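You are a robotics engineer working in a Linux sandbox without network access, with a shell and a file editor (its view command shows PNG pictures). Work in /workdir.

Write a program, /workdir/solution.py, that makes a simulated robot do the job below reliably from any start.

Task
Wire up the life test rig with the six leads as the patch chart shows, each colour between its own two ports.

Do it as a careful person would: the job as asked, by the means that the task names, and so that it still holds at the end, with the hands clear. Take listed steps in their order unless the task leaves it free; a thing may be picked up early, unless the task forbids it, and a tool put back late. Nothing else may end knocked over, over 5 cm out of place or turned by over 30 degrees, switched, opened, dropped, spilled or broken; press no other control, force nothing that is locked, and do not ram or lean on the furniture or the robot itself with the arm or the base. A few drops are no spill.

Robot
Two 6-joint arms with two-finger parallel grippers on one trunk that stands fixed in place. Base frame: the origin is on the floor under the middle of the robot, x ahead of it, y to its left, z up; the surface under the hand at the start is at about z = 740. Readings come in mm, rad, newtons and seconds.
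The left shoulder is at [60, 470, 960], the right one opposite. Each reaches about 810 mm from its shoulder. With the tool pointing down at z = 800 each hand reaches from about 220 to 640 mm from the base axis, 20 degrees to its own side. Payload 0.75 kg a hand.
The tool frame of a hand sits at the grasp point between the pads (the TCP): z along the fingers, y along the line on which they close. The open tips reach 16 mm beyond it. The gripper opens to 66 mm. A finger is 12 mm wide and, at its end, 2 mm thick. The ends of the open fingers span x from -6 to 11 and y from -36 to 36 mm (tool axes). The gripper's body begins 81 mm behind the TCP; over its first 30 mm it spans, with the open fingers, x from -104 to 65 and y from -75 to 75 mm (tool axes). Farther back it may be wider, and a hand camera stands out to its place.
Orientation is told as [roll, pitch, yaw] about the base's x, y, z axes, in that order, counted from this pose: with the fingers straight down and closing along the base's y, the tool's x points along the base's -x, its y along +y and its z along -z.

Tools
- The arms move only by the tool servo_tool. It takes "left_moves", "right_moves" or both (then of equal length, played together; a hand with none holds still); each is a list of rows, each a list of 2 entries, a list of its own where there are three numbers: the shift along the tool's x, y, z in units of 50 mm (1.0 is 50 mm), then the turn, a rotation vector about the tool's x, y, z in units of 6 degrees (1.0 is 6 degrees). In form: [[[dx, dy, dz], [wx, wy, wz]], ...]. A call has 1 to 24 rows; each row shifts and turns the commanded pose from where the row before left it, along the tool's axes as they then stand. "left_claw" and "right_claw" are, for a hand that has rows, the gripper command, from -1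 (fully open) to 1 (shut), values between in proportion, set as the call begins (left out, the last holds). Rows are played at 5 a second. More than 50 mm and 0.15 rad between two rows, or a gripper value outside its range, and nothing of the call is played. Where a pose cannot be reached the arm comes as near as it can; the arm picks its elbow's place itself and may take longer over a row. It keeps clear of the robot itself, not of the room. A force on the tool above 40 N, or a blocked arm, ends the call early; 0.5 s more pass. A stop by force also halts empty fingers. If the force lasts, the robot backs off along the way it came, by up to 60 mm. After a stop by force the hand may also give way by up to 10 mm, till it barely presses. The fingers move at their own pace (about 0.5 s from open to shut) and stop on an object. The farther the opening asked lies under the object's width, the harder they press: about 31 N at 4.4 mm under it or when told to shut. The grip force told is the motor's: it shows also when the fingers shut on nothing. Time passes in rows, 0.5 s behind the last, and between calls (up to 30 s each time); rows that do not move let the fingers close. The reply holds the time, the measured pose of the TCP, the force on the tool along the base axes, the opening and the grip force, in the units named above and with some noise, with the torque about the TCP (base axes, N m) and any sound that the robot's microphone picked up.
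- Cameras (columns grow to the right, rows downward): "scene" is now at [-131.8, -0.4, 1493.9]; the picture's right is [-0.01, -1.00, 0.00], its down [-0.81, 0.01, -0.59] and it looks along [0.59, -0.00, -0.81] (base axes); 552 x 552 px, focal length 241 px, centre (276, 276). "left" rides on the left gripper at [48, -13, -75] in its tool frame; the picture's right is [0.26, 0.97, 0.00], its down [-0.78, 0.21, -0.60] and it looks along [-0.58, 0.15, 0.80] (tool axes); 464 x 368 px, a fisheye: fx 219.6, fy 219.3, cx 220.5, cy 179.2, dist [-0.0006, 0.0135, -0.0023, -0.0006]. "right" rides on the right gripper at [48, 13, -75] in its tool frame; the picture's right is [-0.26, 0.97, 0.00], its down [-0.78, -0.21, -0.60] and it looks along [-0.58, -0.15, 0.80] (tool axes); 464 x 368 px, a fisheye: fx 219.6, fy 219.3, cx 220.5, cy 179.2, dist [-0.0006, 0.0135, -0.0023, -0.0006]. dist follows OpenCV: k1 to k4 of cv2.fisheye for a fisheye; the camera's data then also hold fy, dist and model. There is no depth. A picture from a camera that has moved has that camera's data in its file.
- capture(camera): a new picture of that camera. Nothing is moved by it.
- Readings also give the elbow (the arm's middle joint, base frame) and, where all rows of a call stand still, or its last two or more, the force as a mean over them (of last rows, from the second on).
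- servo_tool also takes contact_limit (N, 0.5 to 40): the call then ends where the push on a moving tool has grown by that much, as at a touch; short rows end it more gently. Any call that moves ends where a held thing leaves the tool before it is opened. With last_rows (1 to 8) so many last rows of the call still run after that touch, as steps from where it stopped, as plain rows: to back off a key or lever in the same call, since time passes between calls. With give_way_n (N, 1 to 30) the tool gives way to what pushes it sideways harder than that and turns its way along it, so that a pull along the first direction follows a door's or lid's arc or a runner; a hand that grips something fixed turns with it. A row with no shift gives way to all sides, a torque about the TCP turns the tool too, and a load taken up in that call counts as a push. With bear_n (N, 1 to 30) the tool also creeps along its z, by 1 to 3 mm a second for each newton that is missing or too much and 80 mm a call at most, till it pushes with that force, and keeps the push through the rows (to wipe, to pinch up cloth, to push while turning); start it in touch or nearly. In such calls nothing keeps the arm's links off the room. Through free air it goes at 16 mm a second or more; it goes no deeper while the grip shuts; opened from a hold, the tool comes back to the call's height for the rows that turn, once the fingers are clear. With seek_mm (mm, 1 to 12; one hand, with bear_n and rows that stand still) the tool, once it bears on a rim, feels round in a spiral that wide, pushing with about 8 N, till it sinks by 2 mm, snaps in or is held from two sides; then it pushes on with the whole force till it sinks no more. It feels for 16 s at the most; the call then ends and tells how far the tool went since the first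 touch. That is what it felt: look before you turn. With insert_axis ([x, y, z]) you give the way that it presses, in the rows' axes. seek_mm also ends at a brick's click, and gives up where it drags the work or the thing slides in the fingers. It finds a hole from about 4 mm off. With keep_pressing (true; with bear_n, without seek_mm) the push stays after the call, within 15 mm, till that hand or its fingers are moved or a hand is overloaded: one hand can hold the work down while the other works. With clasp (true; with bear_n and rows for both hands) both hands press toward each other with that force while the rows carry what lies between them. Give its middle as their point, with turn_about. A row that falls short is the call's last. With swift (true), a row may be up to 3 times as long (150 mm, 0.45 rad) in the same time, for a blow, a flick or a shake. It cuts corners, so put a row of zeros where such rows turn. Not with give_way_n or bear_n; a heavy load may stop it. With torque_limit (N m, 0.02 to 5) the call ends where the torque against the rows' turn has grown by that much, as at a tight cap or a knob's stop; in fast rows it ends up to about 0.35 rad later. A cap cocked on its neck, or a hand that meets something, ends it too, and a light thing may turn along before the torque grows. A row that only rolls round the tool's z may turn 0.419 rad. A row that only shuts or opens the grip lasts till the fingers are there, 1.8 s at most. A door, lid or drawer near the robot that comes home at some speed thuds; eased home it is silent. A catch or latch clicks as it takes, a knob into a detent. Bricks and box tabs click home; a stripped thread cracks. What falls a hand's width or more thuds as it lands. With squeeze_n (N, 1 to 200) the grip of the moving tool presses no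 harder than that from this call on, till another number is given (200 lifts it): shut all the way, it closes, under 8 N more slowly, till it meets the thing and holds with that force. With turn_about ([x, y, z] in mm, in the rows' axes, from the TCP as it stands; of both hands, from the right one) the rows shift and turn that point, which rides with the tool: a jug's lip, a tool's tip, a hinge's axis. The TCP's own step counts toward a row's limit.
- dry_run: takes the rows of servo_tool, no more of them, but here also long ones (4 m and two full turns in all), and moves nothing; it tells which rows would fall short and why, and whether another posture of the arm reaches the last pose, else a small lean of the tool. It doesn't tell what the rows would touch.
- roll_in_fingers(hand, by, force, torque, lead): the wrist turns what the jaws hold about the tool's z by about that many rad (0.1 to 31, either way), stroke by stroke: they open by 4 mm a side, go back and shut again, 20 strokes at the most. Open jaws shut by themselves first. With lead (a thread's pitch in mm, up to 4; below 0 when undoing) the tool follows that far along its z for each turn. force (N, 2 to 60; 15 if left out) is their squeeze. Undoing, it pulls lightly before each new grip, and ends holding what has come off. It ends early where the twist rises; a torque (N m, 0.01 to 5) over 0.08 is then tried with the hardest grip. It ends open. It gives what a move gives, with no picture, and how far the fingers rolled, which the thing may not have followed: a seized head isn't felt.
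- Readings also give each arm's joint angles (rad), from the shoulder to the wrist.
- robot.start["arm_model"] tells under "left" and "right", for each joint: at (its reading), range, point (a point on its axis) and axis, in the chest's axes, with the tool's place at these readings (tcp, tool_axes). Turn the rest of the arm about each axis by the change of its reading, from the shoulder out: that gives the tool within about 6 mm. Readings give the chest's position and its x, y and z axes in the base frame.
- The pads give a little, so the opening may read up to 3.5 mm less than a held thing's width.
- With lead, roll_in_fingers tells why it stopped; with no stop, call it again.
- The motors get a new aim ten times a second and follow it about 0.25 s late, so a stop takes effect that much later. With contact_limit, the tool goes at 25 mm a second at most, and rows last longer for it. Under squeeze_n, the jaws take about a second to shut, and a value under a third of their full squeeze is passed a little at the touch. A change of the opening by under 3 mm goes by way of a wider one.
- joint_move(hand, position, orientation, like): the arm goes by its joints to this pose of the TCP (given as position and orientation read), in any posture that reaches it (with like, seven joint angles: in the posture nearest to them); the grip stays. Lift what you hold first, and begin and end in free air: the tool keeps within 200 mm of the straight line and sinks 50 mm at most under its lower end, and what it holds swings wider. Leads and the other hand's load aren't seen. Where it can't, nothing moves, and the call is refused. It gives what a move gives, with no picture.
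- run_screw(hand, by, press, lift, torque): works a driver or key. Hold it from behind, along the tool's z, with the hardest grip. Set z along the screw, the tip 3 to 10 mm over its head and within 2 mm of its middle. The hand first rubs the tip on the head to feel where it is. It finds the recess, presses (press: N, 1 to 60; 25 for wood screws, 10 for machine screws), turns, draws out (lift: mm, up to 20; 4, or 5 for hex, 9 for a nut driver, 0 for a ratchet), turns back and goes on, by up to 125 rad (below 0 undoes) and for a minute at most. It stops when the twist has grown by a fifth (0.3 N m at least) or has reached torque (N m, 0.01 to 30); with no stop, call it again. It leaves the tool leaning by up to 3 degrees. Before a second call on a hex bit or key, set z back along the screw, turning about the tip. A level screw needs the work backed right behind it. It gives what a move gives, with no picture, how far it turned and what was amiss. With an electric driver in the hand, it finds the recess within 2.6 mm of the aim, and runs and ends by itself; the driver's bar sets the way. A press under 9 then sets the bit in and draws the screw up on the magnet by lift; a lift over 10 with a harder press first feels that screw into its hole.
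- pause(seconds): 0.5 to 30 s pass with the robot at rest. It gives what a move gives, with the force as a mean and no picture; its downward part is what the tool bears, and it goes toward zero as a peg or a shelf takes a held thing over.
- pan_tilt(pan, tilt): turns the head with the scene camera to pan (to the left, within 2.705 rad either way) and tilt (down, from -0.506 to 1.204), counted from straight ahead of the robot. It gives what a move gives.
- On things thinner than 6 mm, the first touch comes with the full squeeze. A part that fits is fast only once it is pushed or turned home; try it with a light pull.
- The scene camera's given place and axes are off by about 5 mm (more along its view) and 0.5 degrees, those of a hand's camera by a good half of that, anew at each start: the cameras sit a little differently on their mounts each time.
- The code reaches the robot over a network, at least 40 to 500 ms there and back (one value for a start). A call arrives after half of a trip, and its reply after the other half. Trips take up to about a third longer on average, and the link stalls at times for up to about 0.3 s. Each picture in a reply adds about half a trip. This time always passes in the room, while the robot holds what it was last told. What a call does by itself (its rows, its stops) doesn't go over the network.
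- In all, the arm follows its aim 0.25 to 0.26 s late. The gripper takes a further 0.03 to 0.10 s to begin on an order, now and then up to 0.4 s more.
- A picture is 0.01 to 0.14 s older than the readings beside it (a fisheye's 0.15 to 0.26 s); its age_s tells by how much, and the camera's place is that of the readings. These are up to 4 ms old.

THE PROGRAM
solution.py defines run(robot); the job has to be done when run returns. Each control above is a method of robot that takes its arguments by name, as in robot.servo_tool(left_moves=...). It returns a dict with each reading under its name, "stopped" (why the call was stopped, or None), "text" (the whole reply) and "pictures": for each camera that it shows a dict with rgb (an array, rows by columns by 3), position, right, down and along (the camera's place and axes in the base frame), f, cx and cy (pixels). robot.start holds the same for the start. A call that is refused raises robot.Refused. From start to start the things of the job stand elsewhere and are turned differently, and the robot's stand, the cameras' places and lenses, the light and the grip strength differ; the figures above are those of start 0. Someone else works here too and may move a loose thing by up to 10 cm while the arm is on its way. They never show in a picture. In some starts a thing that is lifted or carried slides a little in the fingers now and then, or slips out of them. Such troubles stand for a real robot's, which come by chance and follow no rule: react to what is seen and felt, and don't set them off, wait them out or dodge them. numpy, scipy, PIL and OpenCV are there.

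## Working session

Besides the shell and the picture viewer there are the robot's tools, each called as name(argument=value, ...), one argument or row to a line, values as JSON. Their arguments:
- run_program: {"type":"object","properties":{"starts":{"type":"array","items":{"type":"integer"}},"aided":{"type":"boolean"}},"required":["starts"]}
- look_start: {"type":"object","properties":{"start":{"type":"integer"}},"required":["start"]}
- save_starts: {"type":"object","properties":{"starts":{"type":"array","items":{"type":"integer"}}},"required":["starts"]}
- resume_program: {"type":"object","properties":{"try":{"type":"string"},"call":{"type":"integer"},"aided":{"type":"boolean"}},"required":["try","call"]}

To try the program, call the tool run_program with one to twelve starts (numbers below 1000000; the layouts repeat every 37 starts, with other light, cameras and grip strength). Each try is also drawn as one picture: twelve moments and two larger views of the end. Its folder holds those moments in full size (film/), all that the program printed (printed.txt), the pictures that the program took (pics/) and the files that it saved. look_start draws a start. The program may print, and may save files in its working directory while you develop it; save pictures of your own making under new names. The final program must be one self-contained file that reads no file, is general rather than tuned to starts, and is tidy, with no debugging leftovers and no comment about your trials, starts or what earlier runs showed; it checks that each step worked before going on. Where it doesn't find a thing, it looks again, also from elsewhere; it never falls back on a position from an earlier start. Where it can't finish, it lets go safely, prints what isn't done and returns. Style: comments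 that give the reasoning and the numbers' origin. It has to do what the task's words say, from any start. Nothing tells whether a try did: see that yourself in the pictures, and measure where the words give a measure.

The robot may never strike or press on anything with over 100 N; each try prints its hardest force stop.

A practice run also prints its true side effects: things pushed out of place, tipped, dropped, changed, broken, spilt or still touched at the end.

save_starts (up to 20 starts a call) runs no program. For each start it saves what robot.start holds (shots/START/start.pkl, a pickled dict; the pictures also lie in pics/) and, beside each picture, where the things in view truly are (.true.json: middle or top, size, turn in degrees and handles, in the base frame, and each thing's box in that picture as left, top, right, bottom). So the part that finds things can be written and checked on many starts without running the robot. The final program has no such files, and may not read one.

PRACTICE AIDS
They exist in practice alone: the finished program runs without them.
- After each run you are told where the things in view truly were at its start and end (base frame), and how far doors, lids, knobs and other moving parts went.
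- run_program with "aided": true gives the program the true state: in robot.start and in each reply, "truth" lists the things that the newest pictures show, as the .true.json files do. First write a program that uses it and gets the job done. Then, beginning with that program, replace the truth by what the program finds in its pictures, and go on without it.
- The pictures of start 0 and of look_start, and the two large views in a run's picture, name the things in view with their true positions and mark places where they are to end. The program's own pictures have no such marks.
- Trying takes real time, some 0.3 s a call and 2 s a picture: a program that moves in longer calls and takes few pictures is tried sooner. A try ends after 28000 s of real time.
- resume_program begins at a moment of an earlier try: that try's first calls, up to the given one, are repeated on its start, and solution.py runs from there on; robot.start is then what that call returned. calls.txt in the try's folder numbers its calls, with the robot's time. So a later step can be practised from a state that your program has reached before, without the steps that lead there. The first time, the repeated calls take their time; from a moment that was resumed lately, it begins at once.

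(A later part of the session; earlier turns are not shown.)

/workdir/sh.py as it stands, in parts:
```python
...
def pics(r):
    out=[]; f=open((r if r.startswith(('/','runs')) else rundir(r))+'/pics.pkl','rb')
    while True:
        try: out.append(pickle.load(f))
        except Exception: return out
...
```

```bash
cd /workdir && cat src/j_insert.py src/h_held.py
```

```text
# ---------------------------------------------------------------------------
# Plugging in. A port takes the pin from about 1.5 mm off, and a joint that is
# asked for a small step sticks and then slips by more than that. So turn and
# elbow are set above the panel, and the shoulder alone brings the pin down.
# ---------------------------------------------------------------------------
SHOULDER = np.eye(6)[1]
ABOVE = 12.0  # height of the pin for looking and lining up; the arm's height scatters by 3 mm
BESIDE = 11.0  # from a port's middle to the plain panel: its ring has a radius of 7 mm
# How far the shoulder's aim lies above that of a descent, for it to stand and to rise.
STANDING, RISING = 0.018, 0.04


class PinGuess:
    """How far the pin may truly be from where it seems, ahead of the camera and to its left. The camera sees
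    the panel at 23 degrees, so that a pixel is 1.3 mm ahead and 0.5 mm across. Each miss narrows that down."""

    def __init__(self, ray):
        self.axes, self.offsets = rot_z(bearing(ray)), level_grid((0, 0), (6, 4), 0, 0.25)
        self.odds = (1 + np.sum((self.offsets[..., :2] / [2.4, 1.6]) ** 2, -1)) ** -3

    def best(self):
        # The port's mouth and the scatter of a descent together spread a try over about 1 mm.
        return self.axes @ self.offsets.reshape(-1, 3)[ndimage.gaussian_filter(self.odds, 4, mode="constant").argmax()]

    def missed(self, seeming):
        """Take in that the pin stood on the panel when it seemed to be this far from the port."""
        apart = norm((seeming @ self.axes + self.offsets)[..., :2], axis=-1)
        self.odds *= 1 - 0.85 * np.exp(-(apart / 1.4) ** 4)


class Insertion:
    """The way of a held plug into a socket. `goal` is the socket's place as this arm's readings count."""

    def __init__(self, cell, arm, socket, grip):
        self.cell, self.arm, self.socket, self.grip, self.goal = cell, arm, socket, grip, socket.place
        self.posture = self.choose_posture()
        self.lead = LEAD[1].copy()  # aim less reading: after a stroke, and for the shoulder after a descent
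        # While the shoulder goes down, the elbow slips inward and the turn follows the roll of the forearm.
        self.drift = rot_z(bearing(self.goal - arm.shoulder)) @ [-0.9, 0.6 + 0.5 * np.sign(self.posture[3]), 0]
        self.eye = None  # the camera's place in the latest picture
        self.idle = LEAD[1].copy()  # aim less reading at which the lowered pin would just not press
        self.snaps = cell.link.snaps

    def choose_posture(self):
        posture = upright_posture(self.cell.bench, self.arm, self.socket, self.grip)
        if posture is None or not LEAN - 0.4 < self.grip.lean < LEAN + 0.14:
            raise Trouble("the plug sits askew in the fingers")
        return posture

    def tip(self, q=None):
        return self.arm.point(self.grip.tip, q)

    def depth(self):
        return (self.goal - self.tip())[2]

    def snapped(self):
        return self.cell.link.snaps > self.snaps

    def swung(self, q, height):
        """These joint angles with the shoulder turned so that the pin is this high above the panel."""
        tip = self.tip(q)
        return q + SHOULDER * (tip[2] - self.goal[2] - height) / norm((tip - self.arm.shoulder)[:2])

    def over(self, place, height):
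        """Joint angles with the plug upright over a place on the panel."""
        return self.swung(self.arm.bring(self.posture, self.grip.tip, place, self.grip.upright, -UP, (1, 1, 1, 0.3, 1, 1)), height)

    def beside(self):
        """The places on the panel to either side of the port, as far as the hand has room there."""
        across = BESIDE * self.arm.pose(self.posture)[1][:, 1]
        places = [self.goal + across * self.arm.sign, self.goal - across * self.arm.sign]
        rooms = [min(self.cell.bench.clearance(self.arm, *self.arm.pose(self.over(place, 0)), 14), 6) for place in places]
        return [place for room, place in sorted(zip(rooms, places), key=lambda pair: -pair[0]) if room > 0 or room == max(rooms)]

    def play(self, way, **options):
        stopped = self.arm.play(way, **options)
        if self.arm.reading("opening") < 8:
            raise Trouble("the plug slipped out of the fingers")
        return stopped

    def approach(self, via=()):
        self.cell.travel(self.arm, self.over(self.beside()[0], ABOVE + 3), via=via)
        self.lead[1] = self.idle[1] = np.clip(self.arm.lead[1, 1], -0.016, 0.0)
        self.snaps = self.cell.link.snaps
        self.sight()
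        self.measure((5, 1.5), 0.3, 20)
        self.straighten()

    def sight(self):
        """Take a picture and place the port by the print round it. The plug is in the same picture, so that the
        arm's own errors drop out."""
        tag(self.socket.colour, self.grip)
        view, box = self.arm.look(), self.socket.box
        for boxes, shift, turn in ((self.cell.bench.boxes, 2, 0.015), ([box], 3, 0.03), (self.cell.bench.boxes, 4, 0.04)):
            true, found = locate(view, boxes, shift, turn, box) or (None, [])
            if sum(match[0] is box for match in found) >= 2:
                break
        else:
            # With most of the print hidden, a few clear marks near the port will do.
            found = [match for match in match_marks(view, [box], 14) if match[3] > 0.75]
            true = found and view.moved(view_change(view, found, 2, 0.012))
            note("  few marks", len(found))
        goal = view.position + view.axes @ true.axes.T @ (self.socket.place - true.position) if true else None
        if goal is None or norm(goal - self.socket.place) > 9:
            note("  unseen", goal)
            self.cell.jolted = True
            raise Trouble("the panel is not where it was")
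        self.goal, self.eye = goal, view.position
        self.grip.take(view, *self.arm.pose())

    def measure(self, *freedom):  # DEV
        contrast = self.grip.measure(*freedom)  # DEV
        note("sight goal", self.goal - self.socket.place, "tip", self.grip.tip, self.grip.lean - LEAN, contrast, "off", self.off(self.tip()))  # DEV

    def off(self, p):  # DEV
        return (p - self.goal) @ rot_z(bearing(self.arm.pose()[1][:, 2]))  # DEV

    def straighten(self):
        """Set the plug upright if it has turned out to lean by more than the port forgives."""
        if norm(self.arm.pose()[1] @ self.grip.upright + UP) > 0.09:
            note("  straighten")
            self.posture = self.choose_posture()
            self.arm.move(self.swung(self.arm.q, ABOVE + 3), self.over(self.tip() * [1, 1, 0] + self.goal[2] * UP, ABOVE + 3), step=10)
            self.sight()

    def feel(self):
        """Set the pin on the panel beside the port. A picture tells the direction to its tip but hardly the
        distance; now the tip is where that line meets the panel. Gives False if it stands on something else."""
        grip = self.grip
        for place in self.beside():
            self.line_up(place, 2.5)
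            self.lower(5)
            if self.depth() > 2.5:
                self.lower(4)
            self.sight()
            self.measure((3, 1), 0.15, 20)
            farther = norm(self.tip() - self.eye) * self.depth() / (self.tip() - self.eye)[2]
            note("FEEL", farther)
            # A cable under the pin makes it seem 10 mm farther.
            if -13 < farther < 6:
                grip.tip += farther * unit(grip.tip - grip.view.position)
                self.measure((1, 0.6), 0.12, 0)
                grip.tip += (grip.tip - grip.view.position) * self.depth() / (self.tip() - self.eye)[2]
                self.straighten()
                return True
        return False

    def line_up(self, target, tolerance=0.7):
        """Set turn and elbow so that the shoulder will swing the pin on to a place on the panel.

        A stroke that is run again ends within about 0.7 mm of the same place, so it is repeated
        with its end corrected by a part of what it missed.
        """
        arm, back, target = self.arm, np.array([-0.014, 0, -0.026, 0, 0, 0]), target - self.drift
        for k in range(7):
            miss = self.tip(self.swung(arm.q, 0)) - target
            note("  miss", self.off(miss + self.goal)[:2], -self.depth())
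            if norm(miss[:2]) < tolerance + 0.15 * k and self.depth() < -3:
                return
            want = self.swung(arm.bring(arm.q, self.grip.tip, target), ABOVE - 2)
            if k:
                self.lead[[0, 2]] = np.clip(self.lead + 0.65 * (want - arm.q), LEAD[1] - 0.02, LEAD[1] + 0.02)[[0, 2]]
            aim = np.r_[(want + self.lead)[:3] - STANDING * SHOULDER[:3], arm.aim[3:]]
            first = aim + SHOULDER * np.interp(want[1] - arm.q[1], (-0.006, -0.003, 0.008, 0.012), (STANDING - RISING, 0, 0, STANDING))
            # The pin leaves the panel before it moves along it.
            lift = [arm.aim + SHOULDER * (first - arm.aim)] if self.depth() > -3 else []
            if self.play(lift + [first + back] * 2 + [aim + back * t for t in (0.55, 0.3, 0.1, 0)]):
                self.cell.jolted = True
                raise Trouble("the hand met something")
        if norm((self.tip(self.swung(arm.q, 0)) - target)[:2]) > 4:
            raise Trouble("something holds the hand off the port")

    def lower(self, force):
        """Bring the pin down by the shoulder alone, till it presses with about this force. If it comes to rest
        above the panel, friction may hold back more than was thought; that is borne out if it then goes on."""
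        arm, lead, steps = self.arm, self.idle[1], (0.45, 0.65, 0.8, 0.9, 1)
        self.idle = np.where(SHOULDER, lead, arm.aim - arm.q)
        for _ in range(3):
            before = self.depth()
            goal = arm.pushing(self.swung(arm.q, min(-before, 0)), self.grip.tip, -force * UP)[1] + lead
            self.play([arm.aim + SHOULDER * (goal - arm.aim[1]) * t for t in steps])
            note("  entry", self.off(self.tip()), lead * 1000)
            if self.depth() < before + 0.7:
                break
            self.idle[1] = lead
            if self.depth() > -0.8:
                break
            lead, steps = min((arm.aim - arm.q)[1], lead + 0.012, 0.02), (0.7, 1)

    def push(self, drift, force=6.0):
        """Push, harder step by step, till the plug snaps in (at about 9 N) or sinks no more.

        A plug pivots in the fingers, and jams in the port once it leans. So the hand is held over the port:
        where it entered, but for the share `drift` of its offset, which is put down to the plug's lean.
        """
        arm, trim = self.arm, 0.0
        forward = unit(arm.pose()[1][:, 2] * [1, 1, 0])
        entry = (self.tip() - self.goal) @ forward
        for _ in range(8):
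            before, q, snapped = self.depth(), arm.q, self.snapped()
            # Till the port has caught the pin, steering would only slide it over the panel.
            if before > 1.5:
                miss = entry * np.interp(before, (3, 7), (1, 1 - drift)) - (self.tip() - self.goal) @ forward
                trim = np.clip(trim + 0.6 * miss, -2.5, 2.5)
                q = arm.bring(q, self.grip.tip, self.tip() - 3 * UP + (miss + trim) * forward, self.grip.upright, -UP, np.ones(6))
            aim = arm.pushing(q, self.grip.tip, -force * UP) + self.idle - [0, 0, 0.004, 0, 0, 0]
            stopped = self.play(list(np.linspace(arm.aim, aim, 3)[1:]))
            note("  push", force, self.off(self.tip()), stopped or "")
            if snapped or stopped or not -2 < self.depth() < PIN + 4:
                return
            if self.snapped():
                force = max(force + 2, 11)
            # The rim's funnel may still guide a pin that has sunk into it; the plain panel does not.
            elif self.depth() < before + 0.8 and force >= (6 if self.depth() < 0.4 else 12 if self.depth() < 3 else 15):
                return
            else:
                force = min(force + 3, 15)

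    def ease(self):
        """Stop pressing, and hold the plug so lightly for a moment that the port sets it straight."""
        self.play([self.arm.rest()] * 2)
        try:
            self.play([self.arm.aim] * 4, opening=0, squeeze_n=1.5)
        finally:
            self.arm.play([self.arm.aim] * 2, opening=0, squeeze_n=200)
        note("  eased", self.off(self.tip()))

    def pull(self):
        """Draw the pin straight out. Gives False if the plug holds against a light pull."""
        arm = self.arm
        self.play([arm.rest()] * 2)
        # An aim 26 mm above the soft arm pulls with 10 to 15 N.
        for _ in range(3):
            if self.depth() > -4:
                above = np.r_[self.tip()[:2], self.goal[2] + ABOVE]
                arm.move(arm.bring(arm.q, self.grip.tip, above, self.grip.upright, -UP, np.ones(6)), step=6)
                note("  pull", self.off(self.tip()))
        return self.depth() < 8

    def sweep(self):
        """Wipe cables off the port with the pin: to either side, then away from the arm. Each stroke
        passes 5 mm beside the hole, and ends where the plug's body clears what it has pushed."""
        arm, outward = self.arm, unit((self.goal - self.arm.shoulder) * [1, 1, 0])
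        for turn in (np.pi / 2, -np.pi / 2, 0):
            way, beside = rot_z(turn) @ outward, -5 * (outward if turn else np.cross(UP, outward))
            self.line_up(self.goal + beside - 6 * way, 1.5)
            self.lower(2)
            if self.depth() < 2:
                stroke = [arm.bring(arm.q, self.grip.tip, self.tip() + length * way) for length in range(4, 27, 4)]
                self.play([arm.aim + q - arm.q for q in stroke if self.cell.bench.clearance(arm, *arm.pose(q), 12) > 0] or [arm.aim])
                note("  swept", self.off(self.tip()))
            arm.move(self.swung(arm.q, ABOVE))

    def standing(self):
        """How far the plug's body stands above the panel, given that its pin is in the port."""
        self.sight()
        self.measure((5, 1), 0.09, 20)
        ray = self.tip() - self.eye
        return PIN + self.eye[2] + ray[2] * norm((self.goal - self.eye)[:2]) / norm(ray[:2]) - self.goal[2]

    def peck(self, guess):
        """Try the likeliest place for the port. Gives how deep the pin went."""
        self.line_up(self.goal - guess.best())
        self.lower(3)
        entry = self.tip() - self.goal
        self.push(0.4)
        for _ in range(2):
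            if not self.snapped() and 5 < self.depth() < PIN + 4:
                self.ease()
                self.push(0.0)
        note("PECK", 0, self.snapped(), self.depth(), "seen", entry @ guess.axes, guess.best() @ guess.axes, 0)
        if -2 < self.depth() < 3:
            guess.missed(entry)
        return self.depth()

    def run(self):
        guess, sweeps, trust = PinGuess(self.tip() - self.eye), 0, 0
        for _ in range(8):
            if not trust and not self.feel():
                depth = -np.inf
            else:
                depth, trust = self.peck(guess), (trust or 3) - 1
            if self.snapped():
                return self.release()
            if -2 < depth < 3:
                continue
            # Neither on the panel nor home: the plug has shifted in the fingers, or a cable is in the way.
            if not self.pull():
                standing = self.standing()
                note("FAST", standing)
                if standing < 2.5:
                    return self.release()
                self.ease()
                self.pull()
                break
            if not -2 < depth < 7.5:
                if sweeps == 2 or depth > PIN + 4:
                    break
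                self.sweep()
                sweeps += 1
            trust = 0
            self.sight()
            self.measure((5, 1), 0.3, 29)
            self.straighten()
        self.arm.move(self.swung(self.arm.q, ABOVE))
        raise Trouble("the plug does not go in")

    def release(self):
        """See the plug home, which the snap may come 3 mm short of, and let go of it."""
        arm = self.arm
        self.socket.filled, self.cell.held = True, None
        try:
            for force in (17, 21):
                self.play([arm.rest()])
                standing = self.standing()
                note("standing", standing)
                if standing < 1.3:
                    break
                self.ease()
                self.push(0.0, force)
        finally:
            arm.play([arm.rest()] * 2, opening=22)
            # The fingers leave along themselves, so that they slide out from under the cable.
            tcp, axes = arm.pose()
            arm.move(arm.bring(arm.q, np.zeros(3), tcp - 40 * axes[:, 2] + 15 * UP), step=15)
def held_edges(near, on_edge):
    """Stretches of a held plug's outline, as seen from the side `near` of the fingers' middle plane.

    Points count along the plug from its tip, across it, and toward the camera; the body's edges are
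    rounded by about 1 mm. Gives the points and a weight for each stretch. The tip's weigh most, and
    an edge that goes on beyond the tip counts against the fit.
    """
    edges = [((0, -0.7, 0), (0, 0.7, 0), 1.9)]
    for side in (-1, 1):
        for s, across, weight in ((-14.5, (2, 5), 1.5), (-43.7, (4, 5.3), 0.5)):
            edges.append((*[(s, side * t, 8.3 - t if on_edge else 6) for t in across], weight))
        rim = (8.1 * side, 0) if on_edge else (6.1 * side, -5 * side * near)
        edges += [((a, *rim), (b, *rim), 0.5) for a, b in ((-16, -22), (-24, -32), (-35, -42))]
        edges += [((a, 1.7 * side, 0), (b, 1.7 * side, 0), weight) for a, b, weight in ((-2, -5.5, 1), (-5.5, -9, 1), (1.5, 4, -0.6))]
        edges += [((-1.6, 1.6 * side, 0), (-0.2, 0.7 * side, 0), 1.3), ((-46, 3.3 * side, 0), (-53, 2.6 * side, 0), 0.3)]
    return np.array([np.linspace(a, b, 5) for a, b, _ in edges]), np.array([edge[2] for edge in edges])


class Grip:
    """A plug in the fingers: its pin's tip in the tool's axes, and its angle to the tool's z."""

    def __init__(self, tip, lean, on_edge=False):
        self.tip, self.lean, self.on_edge = np.array(tip, float), lean, on_edge
        self.view, self.slopes = None, []

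    @property
    def upright(self):
        """The line of the tool that is to point straight down: the plug's, as far as the camera clears the panel."""
        return self.frame(min(self.lean, LEAN + 0.03))[0]

    @staticmethod
    def frame(lean):
        return np.array([rot_y(lean)[:, 2], [0, 1, 0], rot_y(lean)[:, 0]])

    def take(self, view, tcp, axes):
        """Keep a picture. The camera rides on the hand, so all pictures show the plug at one place,
        each before another background."""
        self.view = View(view.picture, (view.position - tcp) @ axes, axes.T @ view.axes)
        light = cv2.GaussianBlur(20 * np.sqrt(view.rgb.astype(np.float32) + 4), (0, 0), 0.7)
        self.slopes = [[cv2.Sobel(light, cv2.CV_32F, 1 - k, k) / 8 for k in (0, 1)], *self.slopes[:2]]

    def measure(self, slack, pivot, hinge):
        """Fit the outline to the pictures. The plug may lie off by `slack` along and across itself, and be
        pivoted by up to `pivot` about the point `hinge` mm behind its tip."""
        ways = self.frame(self.lean)[:2]
        points, weights = held_edges(np.sign((self.view.position - self.tip)[1]), self.on_edge)
        step, pivots = 0.3 if slack[0] > 3 else 0.2, np.arange(-pivot, pivot + 0.01, 0.03)
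        # A kinked cable can hold a lying plug's tail up, but hardly its pin.
        pivots = pivots[(self.lean + pivots > LEAN - 0.46) & (self.lean + pivots < LEAN + 0.16)]
        shifts = level_grid((0, 0), step * np.round(np.add(slack, step) / step), 0, step)[..., :2]
        tips = [self.tip + hinge * (self.frame(self.lean + turn) - self.frame(self.lean))[0] for turn in pivots]
        scores = np.zeros((len(pivots), *shifts.shape[:2]))
        ages = 0.6 ** np.arange(len(self.slopes))
        for score, tip, turn in zip(scores, tips, pivots):
            outline = tip + points @ self.frame(self.lean + turn)
            lines = unit(self.view.pixels(outline[:, -1]) - self.view.pixels(outline[:, 0]))
            pixels = self.view.pixels(outline.reshape(-1, 3) + shifts.reshape(-1, 1, 2) @ ways).astype(np.float32)
            for slopes, share in zip(self.slopes, ages / ages.sum()):
                # Slopes are averaged with their signs, so that print behind the plug cancels out.
                right, down = (cv2.remap(slope, pixels, None, cv2.INTER_LINEAR).reshape(-1, *points.shape).mean(2) for slope in slopes)
                contrast = np.sqrt(norm(right * lines[:, 1:] - down * lines[:, :1], axis=2) + 1) @ weights / weights.sum()
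                score += share * contrast.reshape(score.shape)
        likely = scores * (1 - 0.04 * np.sum((shifts / slack) ** 2, -1) - 0.04 * (pivots[:, None, None] / (pivot + 0.01)) ** 2)
        inner = likely[:, 1:-1, 1:-1]
        k, y, x = np.add(np.unravel_index(inner.argmax(), inner.shape), (0, 1, 1))
        self.tip = tips[k] + (shifts[0, 0] - step * peak_of(scores[k], y, x)[::-1]) @ ways
        self.lean += pivots[k]
        return float(scores[k, y, x])
```

```bash
cd /workdir && cat lg.py sh.py rep.py; python rep.py 32 77 50 81 | cut -c1-260 | head -120
```

```text
import sys,glob,re
# lg.py RUN_START from to [all]: log lines between call numbers
r,s=sys.argv[1].split('_'); a,b=int(sys.argv[2]),int(sys.argv[3]); n=0
for l in open(f'/workdir/runs/{int(r):03d}_start{s}/log.txt'):
    m=re.match(r'    #(\d+)',l)
    if m: n=int(m[1])
    if a<=n<=b and (len(sys.argv)>4 or ' n=' not in l or 'STOP' in l or 'heard' in l): print(l.rstrip()[:200])
import sys,glob,pickle,cv2,numpy as np
from sheet import sheet
def rundir(r):
    if '_' in r: a,b=r.split('_'); return f'/workdir/runs/{int(a):03d}_start{b}'
    return glob.glob(f'/workdir/runs/{int(r):03d}_*')[0]
def pics(r):
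    out=[]; f=open((r if r.startswith(('/','runs')) else rundir(r))+'/pics.pkl','rb')
    while True:
        try: out.append(pickle.load(f))
        except Exception: return out
def dec(p): p=dict(p); p['rgb']=cv2.imdecode(p['rgb'],1); return p
if __name__=='__main__':
    from lib0 import project
    sc=float(sys.argv[1]); cols=int(sys.argv[2]); ims=[]
    for a in sys.argv[3:]:
        if '_' in a: P=pics(a); r=a; continue
        for i in (range(*map(int,a.split(':'))) if ':' in a else [int(a)]):
            if i>=len(P): break
            p=dec(P[i]); im=p['rgb']
            if p['cam']=='scene':
                c=project(p,[400,50,780]).astype(int); im=cv2.resize(im[c[1]-95:c[1]+55,c[0]-95-30:c[0]+95+30],(464,int(464*150/250)),interpolation=cv2.INTER_CUBIC)
            else: im=im[::-1,::-1]
            im=cv2.resize(im,None,fx=sc,fy=sc,interpolation=cv2.INTER_CUBIC)
            cv2.putText(im,f"{r} {i%len(P)} {p['cam'][0]} {p['tag']}",(5,14),0,0.5,(255,255,0),2); ims.append(im)
    sheet(ims,cols)
import sys,glob,re
for d in sorted(glob.glob(f'/workdir/runs/{int(sys.argv[1]):03d}_*'),key=lambda s:int(s.split('start')[-1])):
    if len(sys.argv)>2 and d.split('start')[-1] not in sys.argv[2:]: continue
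    out=d.split('start')[-1]+':'; n=''
    for l in open(d+'/log.txt'):
        w=l.split()
        if l.startswith('    #'): n=w[0]
        if l.startswith('plan'): out+=f' |{n} {w[1][:3]} {w[4][0]}{w[5][:3]} '+w[6][0].upper()+('' if l.strip().endswith('None') else 'stage')
        elif l.startswith('TROUBLE'): out+=f' !!{n} '+l[8:48].strip()+'!!'
        elif l.startswith(('CRASH','END','NOTE','CAP','SHAKE','AUDIT','FAST','TANGLE')) or re.match(r'\w*Error',l): out+=' '+l.strip()[:70]
        elif l.startswith('FEEL'): out+=f' f{float(w[1]):.0f}'
        elif l.startswith('lay '): out+=' lay'
        elif l.startswith('standing'): out+=f'({float(w[1]):.0f})'
        elif l.startswith('PECK'): out+=f' ok' if w[2]=='True' else f' x{float(w[3]):.0f}'
        elif 'swept' in l: out+=' sw'
        elif 'STOP' in l: out+=' STOP'+w[0]
    print(out)
50: |#42 bla bNEG Rstage |#70 bla bNEG L f-0 ok(-1) !!#138 no plug to be had!! !!#146 no plug to be had!! !!#154 no plug to be had!! !!#162 no plug to be had!! !!#173 no plug to be had!! |#178 whi c1 R f-2 ok(-1) |#215 whi sC Rstage |#234 whi sC R f-1 x0 ok(-0
77: |#48 bla bNEG Rstage |#74 bla bNEG Lstage |#99 bla bNEG L f1 ok(-0) |#145 bla cCOM Lstage |#168 bla cCOM Lstage |#187 bla cCOM Lstage |#206 bla cCOM L f0 ok(0) |#241 whi c1 Rstage |#275 whi c1 Rstage |#300 whi c1 R f-1 x0 ok(-0) |#343 whi sC Rstage |#362 w
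81: |#43 bla bNEG Rstage |#68 bla bNEG Lstage |#94 bla bNEG L !!#105 the plug sits askew in the fingers!! lay |#121 bla bNEG L f-1 ok(-0) |#161 bla cCOM Lstage |#180 bla cCOM L f1 ok(-0) |#217 whi c1 R f-0 ok(0) |#254 whi sC Rstage |#273 whi sC R f1 ok(-0) |#3
```

```bash
cd /workdir && python rep.py 32 77 50 81 52 55; python - <<'E'
import sh
for r in ('32_77','32_50','32_81'):
    P=sh.pics(r)
    print(r,[(i,p['cam'][0],p['tag']) for i,p in enumerate(P) if p['cam']=='scene'])
E
```

```text
50: |#42 bla bNEG Rstage |#70 bla bNEG L f-0 ok(-1) !!#138 no plug to be had!! !!#146 no plug to be had!! !!#154 no plug to be had!! !!#162 no plug to be had!! !!#173 no plug to be had!! |#178 whi c1 R f-2 ok(-1) |#215 whi sC Rstage |#234 whi sC R f-1 x0 ok(-0) |#275 yel c2 Lstage |#302 yel c2 R f-1 ok(-2) |#345 yel sA Rstage |#364 yel sA R f-2 ok(-1) |#404 blu c3 Lstage |#432 blu c3 Rstage |#455 blu c3 R f-2 x1 x2 x1 f-2 x10 sw sw sw f1 ok(-1) |#583 blu sB Rstage |#608 blu sB R f-1 ok(-0) |#645 red bPOS L f1 ok(-0) |#683 red sFEE Lstage |#702 red sFEE L f0 x1 ok(-0) |#746 gre bEAR Rstage |#773 gre bEAR Lstage |#799 gre bEAR L f2 ok(-0) |#835 gre sEAR L f3 ok !!#865 the panel is not where it was!! !!#903 no plug to be had!! !!#911 no plug to be had!! !!#919 no plug to be had!! !!#927 no plug to be had!! !!#935 no plug to be had!! !!#944 no plug to be had!! !!#949 no plug to be had!! !!#957 no plug to be had!! !!#965 no plug to be had!! !!#973 no plug to be had!! END 11 t 1533.40 cpu 169.48
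52: |#43 bla bNEG Rstage |#70 bla bNEG Lstage |#94 bla bNEG L f0 ok(0) |#130 bla cCOM Lstage |#150 bla cCOM Lstage |#169 bla cCOM Lstage |#188 bla cCOM Lstage |#207 bla cCOM Lstage |#226 bla cCOM Lstage STOP#234 |#245 bla cCOM Lstage |#264 bla cCOM Lstage |#283 bla cCOM Lstage |#304 whi c1 R f-1 ok(-0) |#347 whi sC R f-0 ok(-0) |#383 yel c2 Lstage |#408 yel c2 Rstage |#434 yel c2 R f1 ok(1) |#475 yel sA R f-1 ok(0) |#511 blu c3 Lstage |#536 blu c3 Rstage |#560 blu c3 R f0 ok(1) |#598 blu sB R f-2 ok(-0) |#634 red bPOS L f-1 ok(-0) |#677 red sFEE L f0 ok(1) |#717 gre bEAR Rstage |#742 gre bEAR Lstage |#767 gre bEAR L f1 ok(1) |#810 gre sEAR L f-0 ok(-0) |#853 bla cCOM Lstage |#871 bla cCOM Lstage |#889 bla cCOM Lstage |#908 bla cCOM Lstage |#926 bla cCOM Lstage |#945 bla cCOM Lstage |#964 bla cCOM Lstage |#984 bla cCOM Lstage |#1004 bla cCOM L f1 ok(1) END 12 t 1796.40 cpu 151.95
55: |#43 bla bNEG Rstage |#69 bla bNEG L f-1 ok(0) |#110 bla cCOM Lstage |#130 bla cCOM Lstage |#149 bla cCOM Lstage |#168 bla cCOM Lstage |#187 bla cCOM Lstage |#206 bla cCOM Lstage |#225 bla cCOM L f-1 x1 x1 ok(-0) |#277 whi c1 R f-2 ok(-1) |#314 whi sC R f-2 ok(-0) |#350 yel c2 Lstage |#374 yel c2 Rstage |#399 yel c2 R f-0 ok(-0) |#437 yel sA Rstage |#456 yel sA R f-2 ok(0) |#492 blu c3 Lstage |#517 blu c3 Rstage |#542 blu c3 R f-0 ok(0) |#579 blu sB Rstage |#598 blu sB R f-2 ok(0) |#636 red bPOS L f1 ok(0) |#673 red sFEE L f-2 ok(1) |#711 gre bEAR Rstage |#736 gre bEAR Lstage |#760 gre bEAR L f0 x-0 ok(1) |#805 gre sEAR Lstage |#824 gre sEAR L f-0 ok(-0) END 12 t 1360.80 cpu 129.49
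77: |#48 bla bNEG Rstage |#74 bla bNEG Lstage |#99 bla bNEG L f1 ok(-0) |#145 bla cCOM Lstage |#168 bla cCOM Lstage |#187 bla cCOM Lstage |#206 bla cCOM L f0 ok(0) |#241 whi c1 Rstage |#275 whi c1 Rstage |#300 whi c1 R f-1 x0 ok(-0) |#343 whi sC Rstage |#362 whi sC R f-1 ok(0) |#399 yel c2 Lstage |#426 yel c2 Rstage |#450 yel c2 R f-0 ok(0) !!#496 no plug to be had!! !!#504 no plug to be had!! !!#512 no plug to be had!! !!#520 no plug to be had!! !!#528 no plug to be had!! |#533 blu c3 Lstage |#560 blu c3 Rstage |#584 blu c3 R f-0 ok(0) |#624 blu sB R f-0 ok(-0) |#664 red bPOS Rstage |#689 red bPOS Lstage |#713 red bPOS L f2 ok(-0) !!#759 no plug to be had!! !!#767 no plug to be had!! !!#775 no plug to be had!! !!#783 no plug to be had!! !!#791 no plug to be had!! |#796 gre bEAR Rstage |#822 gre bEAR Lstage |#845 gre bEAR L f-0 ok(-0) |#883 gre sEAR L f1 ok(-1) !!#930 no plug to be had!! !!#935 no plug to be had!! !!#940 no plug to be had!! !!#945 no plug to be had!! !!#950 no plug to be had!! !!#955 no plug to be had!! !!#960 no plug to be had!! !!#965 no plug to be had!! !!#970 no plug to be had!! !!#975 no plug to be had!! !!#981 no plug to be had!! !!#986 no plug to be had!! !!#991 no plug to be had!! !!#996 no plug to be had!! !!#1001 no plug to be had!! !!#1006 no plug to be had!! !!#1011 no plug to be had!! !!#1016 no plug to be had!! !!#1021 no plug to be had!! !!#1026 no plug to be had!! END 10 t 1907.30 cpu 204.79
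81: |#43 bla bNEG Rstage |#68 bla bNEG Lstage |#94 bla bNEG L !!#105 the plug sits askew in the fingers!! lay |#121 bla bNEG L f-1 ok(-0) |#161 bla cCOM Lstage |#180 bla cCOM L f1 ok(-0) |#217 whi c1 R f-0 ok(0) |#254 whi sC Rstage |#273 whi sC R f1 ok(-0) |#311 yel c2 Lstage |#337 yel c2 Lstage |#362 yel c2 Rstage |#389 yel c2 R f1 ok(0) |#433 yel sA Rstage |#452 yel sA R f0 ok(0) |#488 blu c3 Lstage |#513 blu c3 Lstage |#537 blu c3 Rstage |#564 blu c3 R f1 ok(2)(3) |#614 blu sB Rstage |#633 blu sB R f1 ok(-0) |#670 red bPOS L f1 x0 ok(0) |#716 red sFEE Lstage |#735 red sFEE L f-0 ok(-1) |#773 gre bEAR Rstage |#798 gre bEAR Lstage |#823 gre bEAR L f3 x-0 x-0 x0 f0 !!#868 the plug sits askew in the fingers!! lay |#883 gre bEAR L f1 ok(-0) !!#957 no arm reaches the port!! !!#962 no arm reaches the port!! !!#967 no arm reaches the port!! !!#972 no arm reaches the port!! !!#978 no arm reaches the port!! !!#983 no arm reaches the port!! !!#988 no arm reaches the port!! !!#993 no arm reaches the port!! !!#998 no arm reaches the port!! !!#1004 no arm reaches the port!! !!#1009 no arm reaches the port!! !!#1014 no arm reaches the port!! !!#1019 no arm reaches the port!! !!#1024 no arm reaches the port!! END 11 t 1624.70 cpu 202.73
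32_77 [(0, 's', ''), (1, 's', ''), (2, 's', ''), (3, 's', ''), (4, 's', ''), (13, 's', ''), (16, 's', 'hang'), (17, 's', 'hang'), (18, 's', 'laid'), (21, 's', 'hang'), (22, 's', 'hang'), (23, 's', 'laid'), (27, 's', 'hang'), (28, 's', 'hang'), (35, 's', 'laid'), (38, 's', 'laid'), (41, 's', 'laid'), (48, 's', ''), (51, 's', 'hang'), (52, 's', 'hang'), (53, 's', 'laid'), (55, 's', ''), (59, 's', 'hang'), (60, 's', 'hang'), (61, 's', 'laid'), (65, 's', 'hang'), (66, 's', 'hang'), (72, 's', 'laid'), (79, 's', ''), (82, 's', 'hang'), (83, 's', 'hang'), (84, 's', 'laid'), (87, 's', 'hang'), (88, 's', 'hang'), (89, 's', 'laid'), (93, 's', 'hang'), (94, 's', 'hang'), (99, 's', ''), (102, 's', ''), (105, 's', ''), (108, 's', ''), (111, 's', ''), (114, 's', ''), (117, 's', 'hang'), (118, 's', 'hang'), (119, 's', 'laid'), (122, 's', 'hang'), (123, 's', 'hang'), (124, 's', 'laid'), (128, 's', 'hang'), (129, 's', 'hang'), (139, 's', ''), (143, 's', 'hang'), (144, 's', 'hang'), (145, 's', 'laid'), (148, 's', 'hang'), (149, 's', 'hang'), (150, 's', 'laid'), (154, 's', 'hang'), (155, 's', 'hang'), (160, 's', ''), (163, 's', ''), (166, 's', ''), (169, 's', ''), (172, 's', ''), (175, 's', ''), (178, 's', 'hang'), (179, 's', 'hang'), (180, 's', 'laid'), (183, 's', 'hang'), (184, 's', 'hang'), (185, 's', 'laid'), (189, 's', 'hang'), (190, 's', 'hang'), (201, 's', ''), (202, 's', ''), (204, 's', ''), (206, 's', ''), (208, 's', ''), (210, 's', ''), (212, 's', ''), (214, 's', ''), (216, 's', ''), (218, 's', ''), (220, 's', ''), (222, 's', ''), (223, 's', ''), (225, 's', ''), (227, 's', ''), (229, 's', ''), (231, 's', ''), (233, 's', ''), (235, 's', ''), (237, 's', ''), (239, 's', ''), (241, 's', ''), (243, 's', '')]
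32_50 [(0, 's', ''), (1, 's', ''), (2, 's', ''), (11, 's', ''), (14, 's', 'hang'), (15, 's', 'hang'), (16, 's', 'laid'), (20, 's', 'hang'), (21, 's', 'hang'), (26, 's', ''), (31, 's', ''), (34, 's', ''), (37, 's', ''), (40, 's', ''), (44, 's', ''), (48, 's', 'hang'), (49, 's', 'hang'), (55, 's', 'laid'), (62, 's', ''), (65, 's', 'hang'), (66, 's', 'hang'), (67, 's', 'laid'), (71, 's', 'hang'), (72, 's', 'hang'), (77, 's', ''), (80, 's', 'laid'), (87, 's', ''), (90, 's', 'hang'), (91, 's', 'hang'), (92, 's', 'laid'), (95, 's', 'hang'), (96, 's', 'hang'), (97, 's', 'laid'), (101, 's', 'hang'), (102, 's', 'hang'), (110, 's', ''), (113, 's', 'laid'), (115, 's', ''), (122, 's', ''), (126, 's', 'hang'), (127, 's', 'hang'), (133, 's', 'laid'), (140, 's', ''), (143, 's', 'hang'), (144, 's', 'hang'), (145, 's', 'laid'), (148, 's', 'hang'), (149, 's', 'hang'), (150, 's', 'laid'), (154, 's', 'hang'), (155, 's', 'hang'), (165, 's', ''), (174, 's', ''), (175, 's', ''), (178, 's', ''), (181, 's', ''), (184, 's', ''), (187, 's', ''), (190, 's', ''), (191, 's', ''), (194, 's', ''), (196, 's', ''), (199, 's', ''), (202, 's', ''), (205, 's', '')]
32_81 [(0, 's', ''), (1, 's', ''), (2, 's', ''), (11, 's', ''), (14, 's', 'hang'), (15, 's', 'hang'), (16, 's', 'laid'), (19, 's', 'hang'), (20, 's', 'hang'), (21, 's', 'laid'), (25, 's', 'hang'), (26, 's', 'hang'), (27, 's', 'laid'), (31, 's', 'hang'), (32, 's', 'hang'), (38, 's', 'laid'), (45, 's', ''), (49, 's', 'hang'), (50, 's', 'hang'), (56, 's', 'laid'), (63, 's', ''), (66, 's', 'hang'), (67, 's', 'hang'), (68, 's', 'laid'), (71, 's', 'hang'), (72, 's', 'hang'), (73, 's', 'laid'), (76, 's', 'hang'), (77, 's', 'hang'), (78, 's', 'laid'), (82, 's', 'hang'), (83, 's', 'hang'), (88, 's', ''), (91, 's', 'laid'), (98, 's', ''), (101, 's', 'hang'),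 (102, 's', 'hang'), (103, 's', 'laid'), (106, 's', 'hang'), (107, 's', 'hang'), (108, 's', 'laid'), (111, 's', 'hang'), (112, 's', 'hang'), (113, 's', 'laid'), (117, 's', 'hang'), (118, 's', 'hang'), (125, 's', 'laid'), (132, 's', ''), (136, 's', 'hang'), (137, 's', 'hang'), (144, 's', 'laid'), (151, 's', ''), (154, 's', 'hang'), (155, 's', 'hang'), (156, 's', 'laid'), (159, 's', 'hang'), (160, 's', 'hang'), (161, 's', 'laid'), (165, 's', 'hang'), (166, 's', 'hang'), (171, 's', 'hang'), (172, 's', 'hang'), (173, 's', 'laid'), (177, 's', 'hang'), (178, 's', 'hang'), (184, 's', ''), (193, 's', ''), (195, 's', ''), (197, 's', ''), (199, 's', ''), (201, 's', ''), (202, 's', ''), (204, 's', ''), (206, 's', ''), (208, 's', ''), (210, 's', ''), (212, 's', ''), (213, 's', ''), (215, 's', ''), (217, 's', ''), (219, 's', ''), (221, 's', ''), (223, 's', '')]
```

```bash
cd /workdir && python sh.py 1.0 3 32_77 89 93 94 99 150 154 155 160 243; python lg.py 32_77 445 500 | cut -c1-200 | grep -v "^  miss\|^  push\|^  entry"; python lg.py 32_77 710 762 | cut -c1-200 | grep -v "^  miss\|^  push\|^  entry"
```

```text
    #447 pic 89 scene laid
== yellow
    #450 pic 90 right inspect
inspect right (294 -136 746) [[(305 -138) 2.68 0.92] [(366 -185) -0.88 0.31]]
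plan yellow lead in counter 2 right (305 -138) 2.68 0.65 None
    #453 pic 91 right hover
hover [[(1.08 0.81) -0.03 0.93]]
gaps (inf inf) (inf inf) False
touch (-0.06 -1.48 -1.66)
    #461 pic 92 right grip
grip (26.9 -0.00 29.0) (22.8 -0.15 30.1) -0.24 4.98 12.00
insert (0.55 0.84 1.16 0.69 0.65 -1.01)
land at (436 -358 746) (454 -316 746)
hang (1.06 0.12 0.98 -0.52 2.00 -0.57) tail (-0.10 0.92 0.37) twist 0.53 0.00
    #464 pic 93 scene hang
hang (0.68 0.14 1.33 -1.50 1.94 -1.46) tail (-0.09 0.66 -0.75) twist 0.68 0.00
    #466 pic 94 scene hang
    #470 pic 95 right yellow
sight goal (-0.40 0.17 0.55) tip (24.0 0.35 28.7) -0.15 4.77 off (5.5 14.2 11.8)
    #475 pic 96 right yellow
sight goal (-0.00 -0.31 0.50) tip (24.0 0.09 28.6) -0.15 5.31 off (1.20 11.1 -0.17)
FEEL -0.28
sight goal (-0.00 -0.31 0.50) tip (24.0 0.15 28.4) -0.15 5.31 off (0.97 11.2 -0.03)
    #479 [852.9] r n=2 (568 -72 828) F (8.0 3.0 8.0) op 11.90  [heard: snap]
PECK 0 True 14.25 seen (-0.86 0.12 -2.72) (0.00 0.00 0.00) 0
    #483 pic 97 right yellow
sight goal (-0.29 -0.21 0.77) tip (23.8 0.27 28.0) -0.15 4.58 off (0.26 0.18 -13.6)
standing 0.49
== yellow
    #488 pic 98 right inspect
inspect right (454 -316 746) []
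    #490 pic 99 scene
scene yellow [[(432 -327) 3.08 0.63] [(456 -256) -1.44 0.47]]
    #493 pic 100 right inspect
inspect right (432 -327 746) [[(426 -301) 1.91 0.36]]
    #496 pic 101 right inspect
inspect right (456 -256 746) [[(429 -316) -1.20 0.33]]
TROUBLE no plug to be had
== yellow
    #498 pic 102 scene
scene yellow [[(432 -328) 2.74 0.64] [(456 -255) -1.44 0.46]]
    #710 pic 150 scene laid
== red
    #713 pic 151 left inspect
inspect left (374 384 746) [[(373 361) 1.56 0.97] [(375 299) 1.39 0.34]]
plan red lead in battery POS left (373 361) 1.56 0.65 None
    #716 pic 152 left hover
hover [[(1.22 0.03) 0.00 0.96]]
gaps (inf inf) (inf inf) False
touch (0.27 0.34 -1.50)
    #724 pic 153 left grip
grip (26.3 -0.00 28.7) (24.4 -0.99 28.9) -0.09 4.66 11.90
insert (-0.77 0.66 1.59 1.19 0.64 -1.80)
land at (415 465 746) (434 424 746)
hang (-0.18 -0.13 1.27 -0.54 1.94 -0.81) tail (0.79 0.54 0.29) twist 0.49 0.00
    #727 pic 154 scene hang
hang (0.22 -0.12 1.27 -0.54 1.94 -0.53) tail (0.65 0.66 0.37) twist 0.62 0.00
    #729 pic 155 scene hang
    #733 pic 156 left red
sight goal (-0.43 0.25 0.58) tip (23.4 0.66 27.1) -0.06 4.67 off (1.64 -13.5 8.1)
    #736 pic 157 left red
sight goal (-0.21 0.25 0.43) tip (23.9 0.72 26.8) -0.03 4.62 off (0.22 -13.2 0.72)
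FEEL 1.55
sight goal (-0.21 0.25 0.43) tip (23.6 0.91 28.4) -0.00 4.66 off (1.58 -13.0 -0.14)
    #742 [1325.8] l n=2 (536 156 820) F (-6.0 7.0 13.0) op 11.90  [heard: snap]
PECK 0 True 14.18 seen (0.21 0.60 -1.80) (0.00 0.00 0.00) 0
    #746 pic 158 left red
sight goal (-0.08 0.04 0.78) tip (24.1 0.83 28.4) -0.00 4.34 off (0.12 0.12 -14.4)
standing -0.30
== red
    #751 pic 159 left inspect
inspect left (434 424 746) []
    #753 pic 160 scene
scene red [[(694 109) 2.56 0.60] [(680 199) 2.71 0.48]]
    #756 pic 161 left inspect
inspect left (694 109 746) [[(654 40.6) 2.58 0.80] [(656 111) -2.53 0.78] [(687 157) 1.91 0.70] [(683 131) 0.64 0.66] [(719 102) -0.87 0.61]]
    #759 pic 162 left inspect
inspect left (680 199 746) [[(649 115) 0.82 0.61] [(667 153) 1.20 0.58] [(698 118) -1.21 0.57] [(685 154) 1.94 0.52]]
TROUBLE no plug to be had
== red
    #761 pic 163 scene
scene red [[(693 109) 2.55 0.58] [(680 199) 2.78 0.46]]
```

View /workdir/v/a.png

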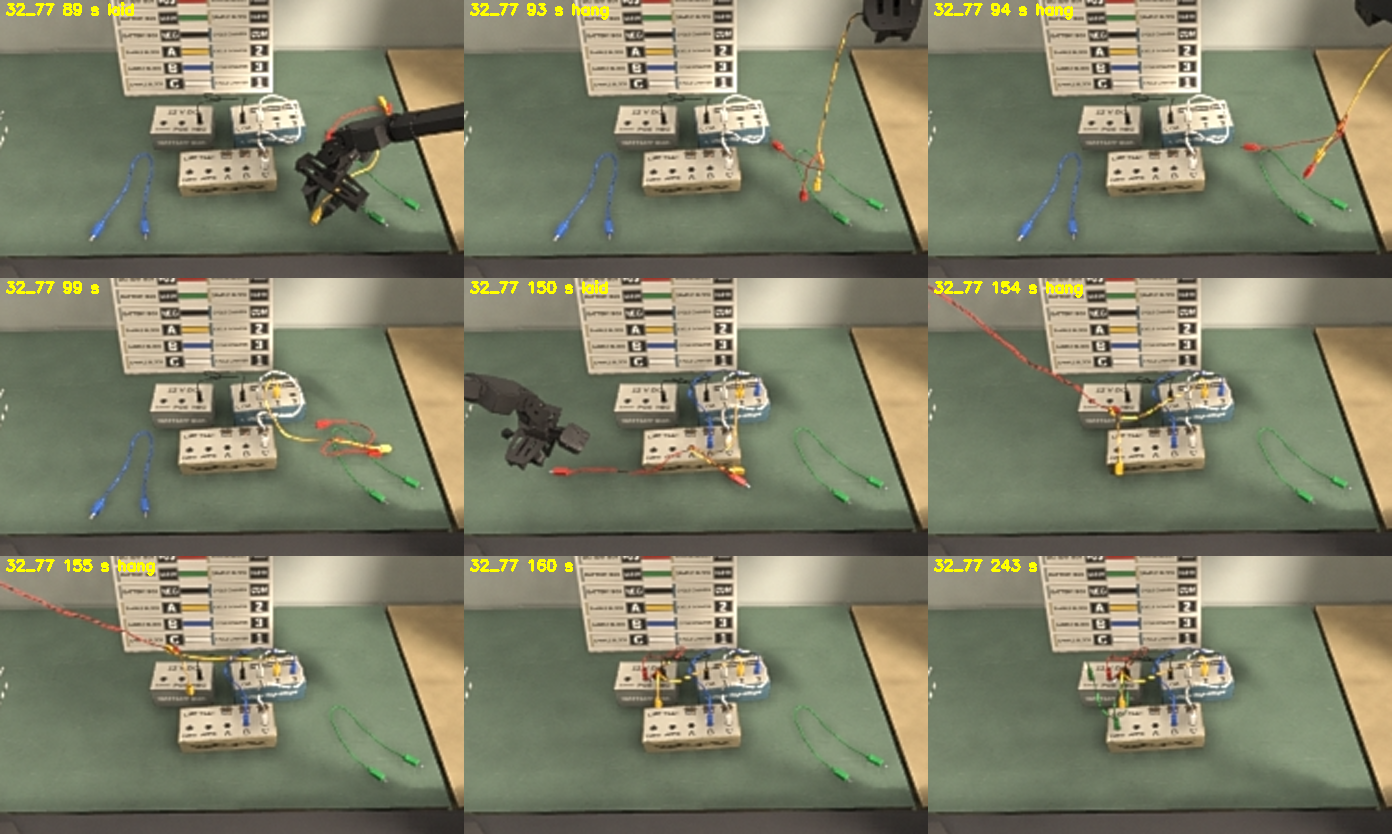

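```bash
cd /workdir && python sh.py 1.0 3 32_77 79 82 83 84 87 88 98 100 101; python lg.py 32_77 395 447 | cut -c1-200 | grep -v "^  miss\|^  push\|^  entry"
```

```text
    #396 pic 79 scene
scene yellow [[(470 524) 2.60 0.70] [(462 499) 2.73 0.65] [(590 493) 0.79 0.40]]
    #399 pic 80 left inspect
inspect left (470 524 746) [[(467 501) 2.77 0.94] [(480 536) 2.68 0.90]]
staging 308.82
plan yellow lead in counter 2 left (467 501) 2.77 0.17 [(294 -16.3) -1.83 right]
    #402 pic 81 left hover
hover [[(-0.31 -0.04) 0.01 0.96]]
gaps (inf inf) (inf inf) False
touch (1.80 0.95 0.12)
land at (353 468 746)
hang (0.52 0.30 1.07 -1.56 1.91 -1.88) tail (-0.17 0.22 -0.96) twist 0.44 0.00
    #410 pic 82 scene hang
hang (0.65 -0.07 1.44 -1.36 2.06 -1.49) tail (0.07 0.44 -0.89) twist 0.39 0.00
    #412 pic 83 scene hang
touch (1.82 2.45 1.00)
    #421 pic 84 scene laid
== yellow
    #426 pic 85 right inspect
inspect right (294 -16.3 746) [[(295 -13.4) -1.73 0.95]]
staging 100.67
plan yellow lead in counter 2 right (295 -13.4) -1.73 0.17 [(294 -136) 2.36 right]
    #429 pic 86 right hover
hover [[(0.30 0.25) 0.00 0.97]]
gaps (inf inf) (inf inf) False
touch (0.45 1.08 -0.89)
land at (678 -355 746)
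hang (0.69 0.47 0.81 1.55 1.59 1.77) tail (0.26 -0.09 -0.96) twist 0.15 0.00
    #437 pic 87 scene hang
hang (0.15 0.48 0.69 0.38 0.90 1.19) tail (0.33 -0.93 0.14) twist 1.10 0.00
    #439 pic 88 scene hang
touch (0.08 -2.58 -0.18)
    #447 pic 89 scene laid
== yellow
```

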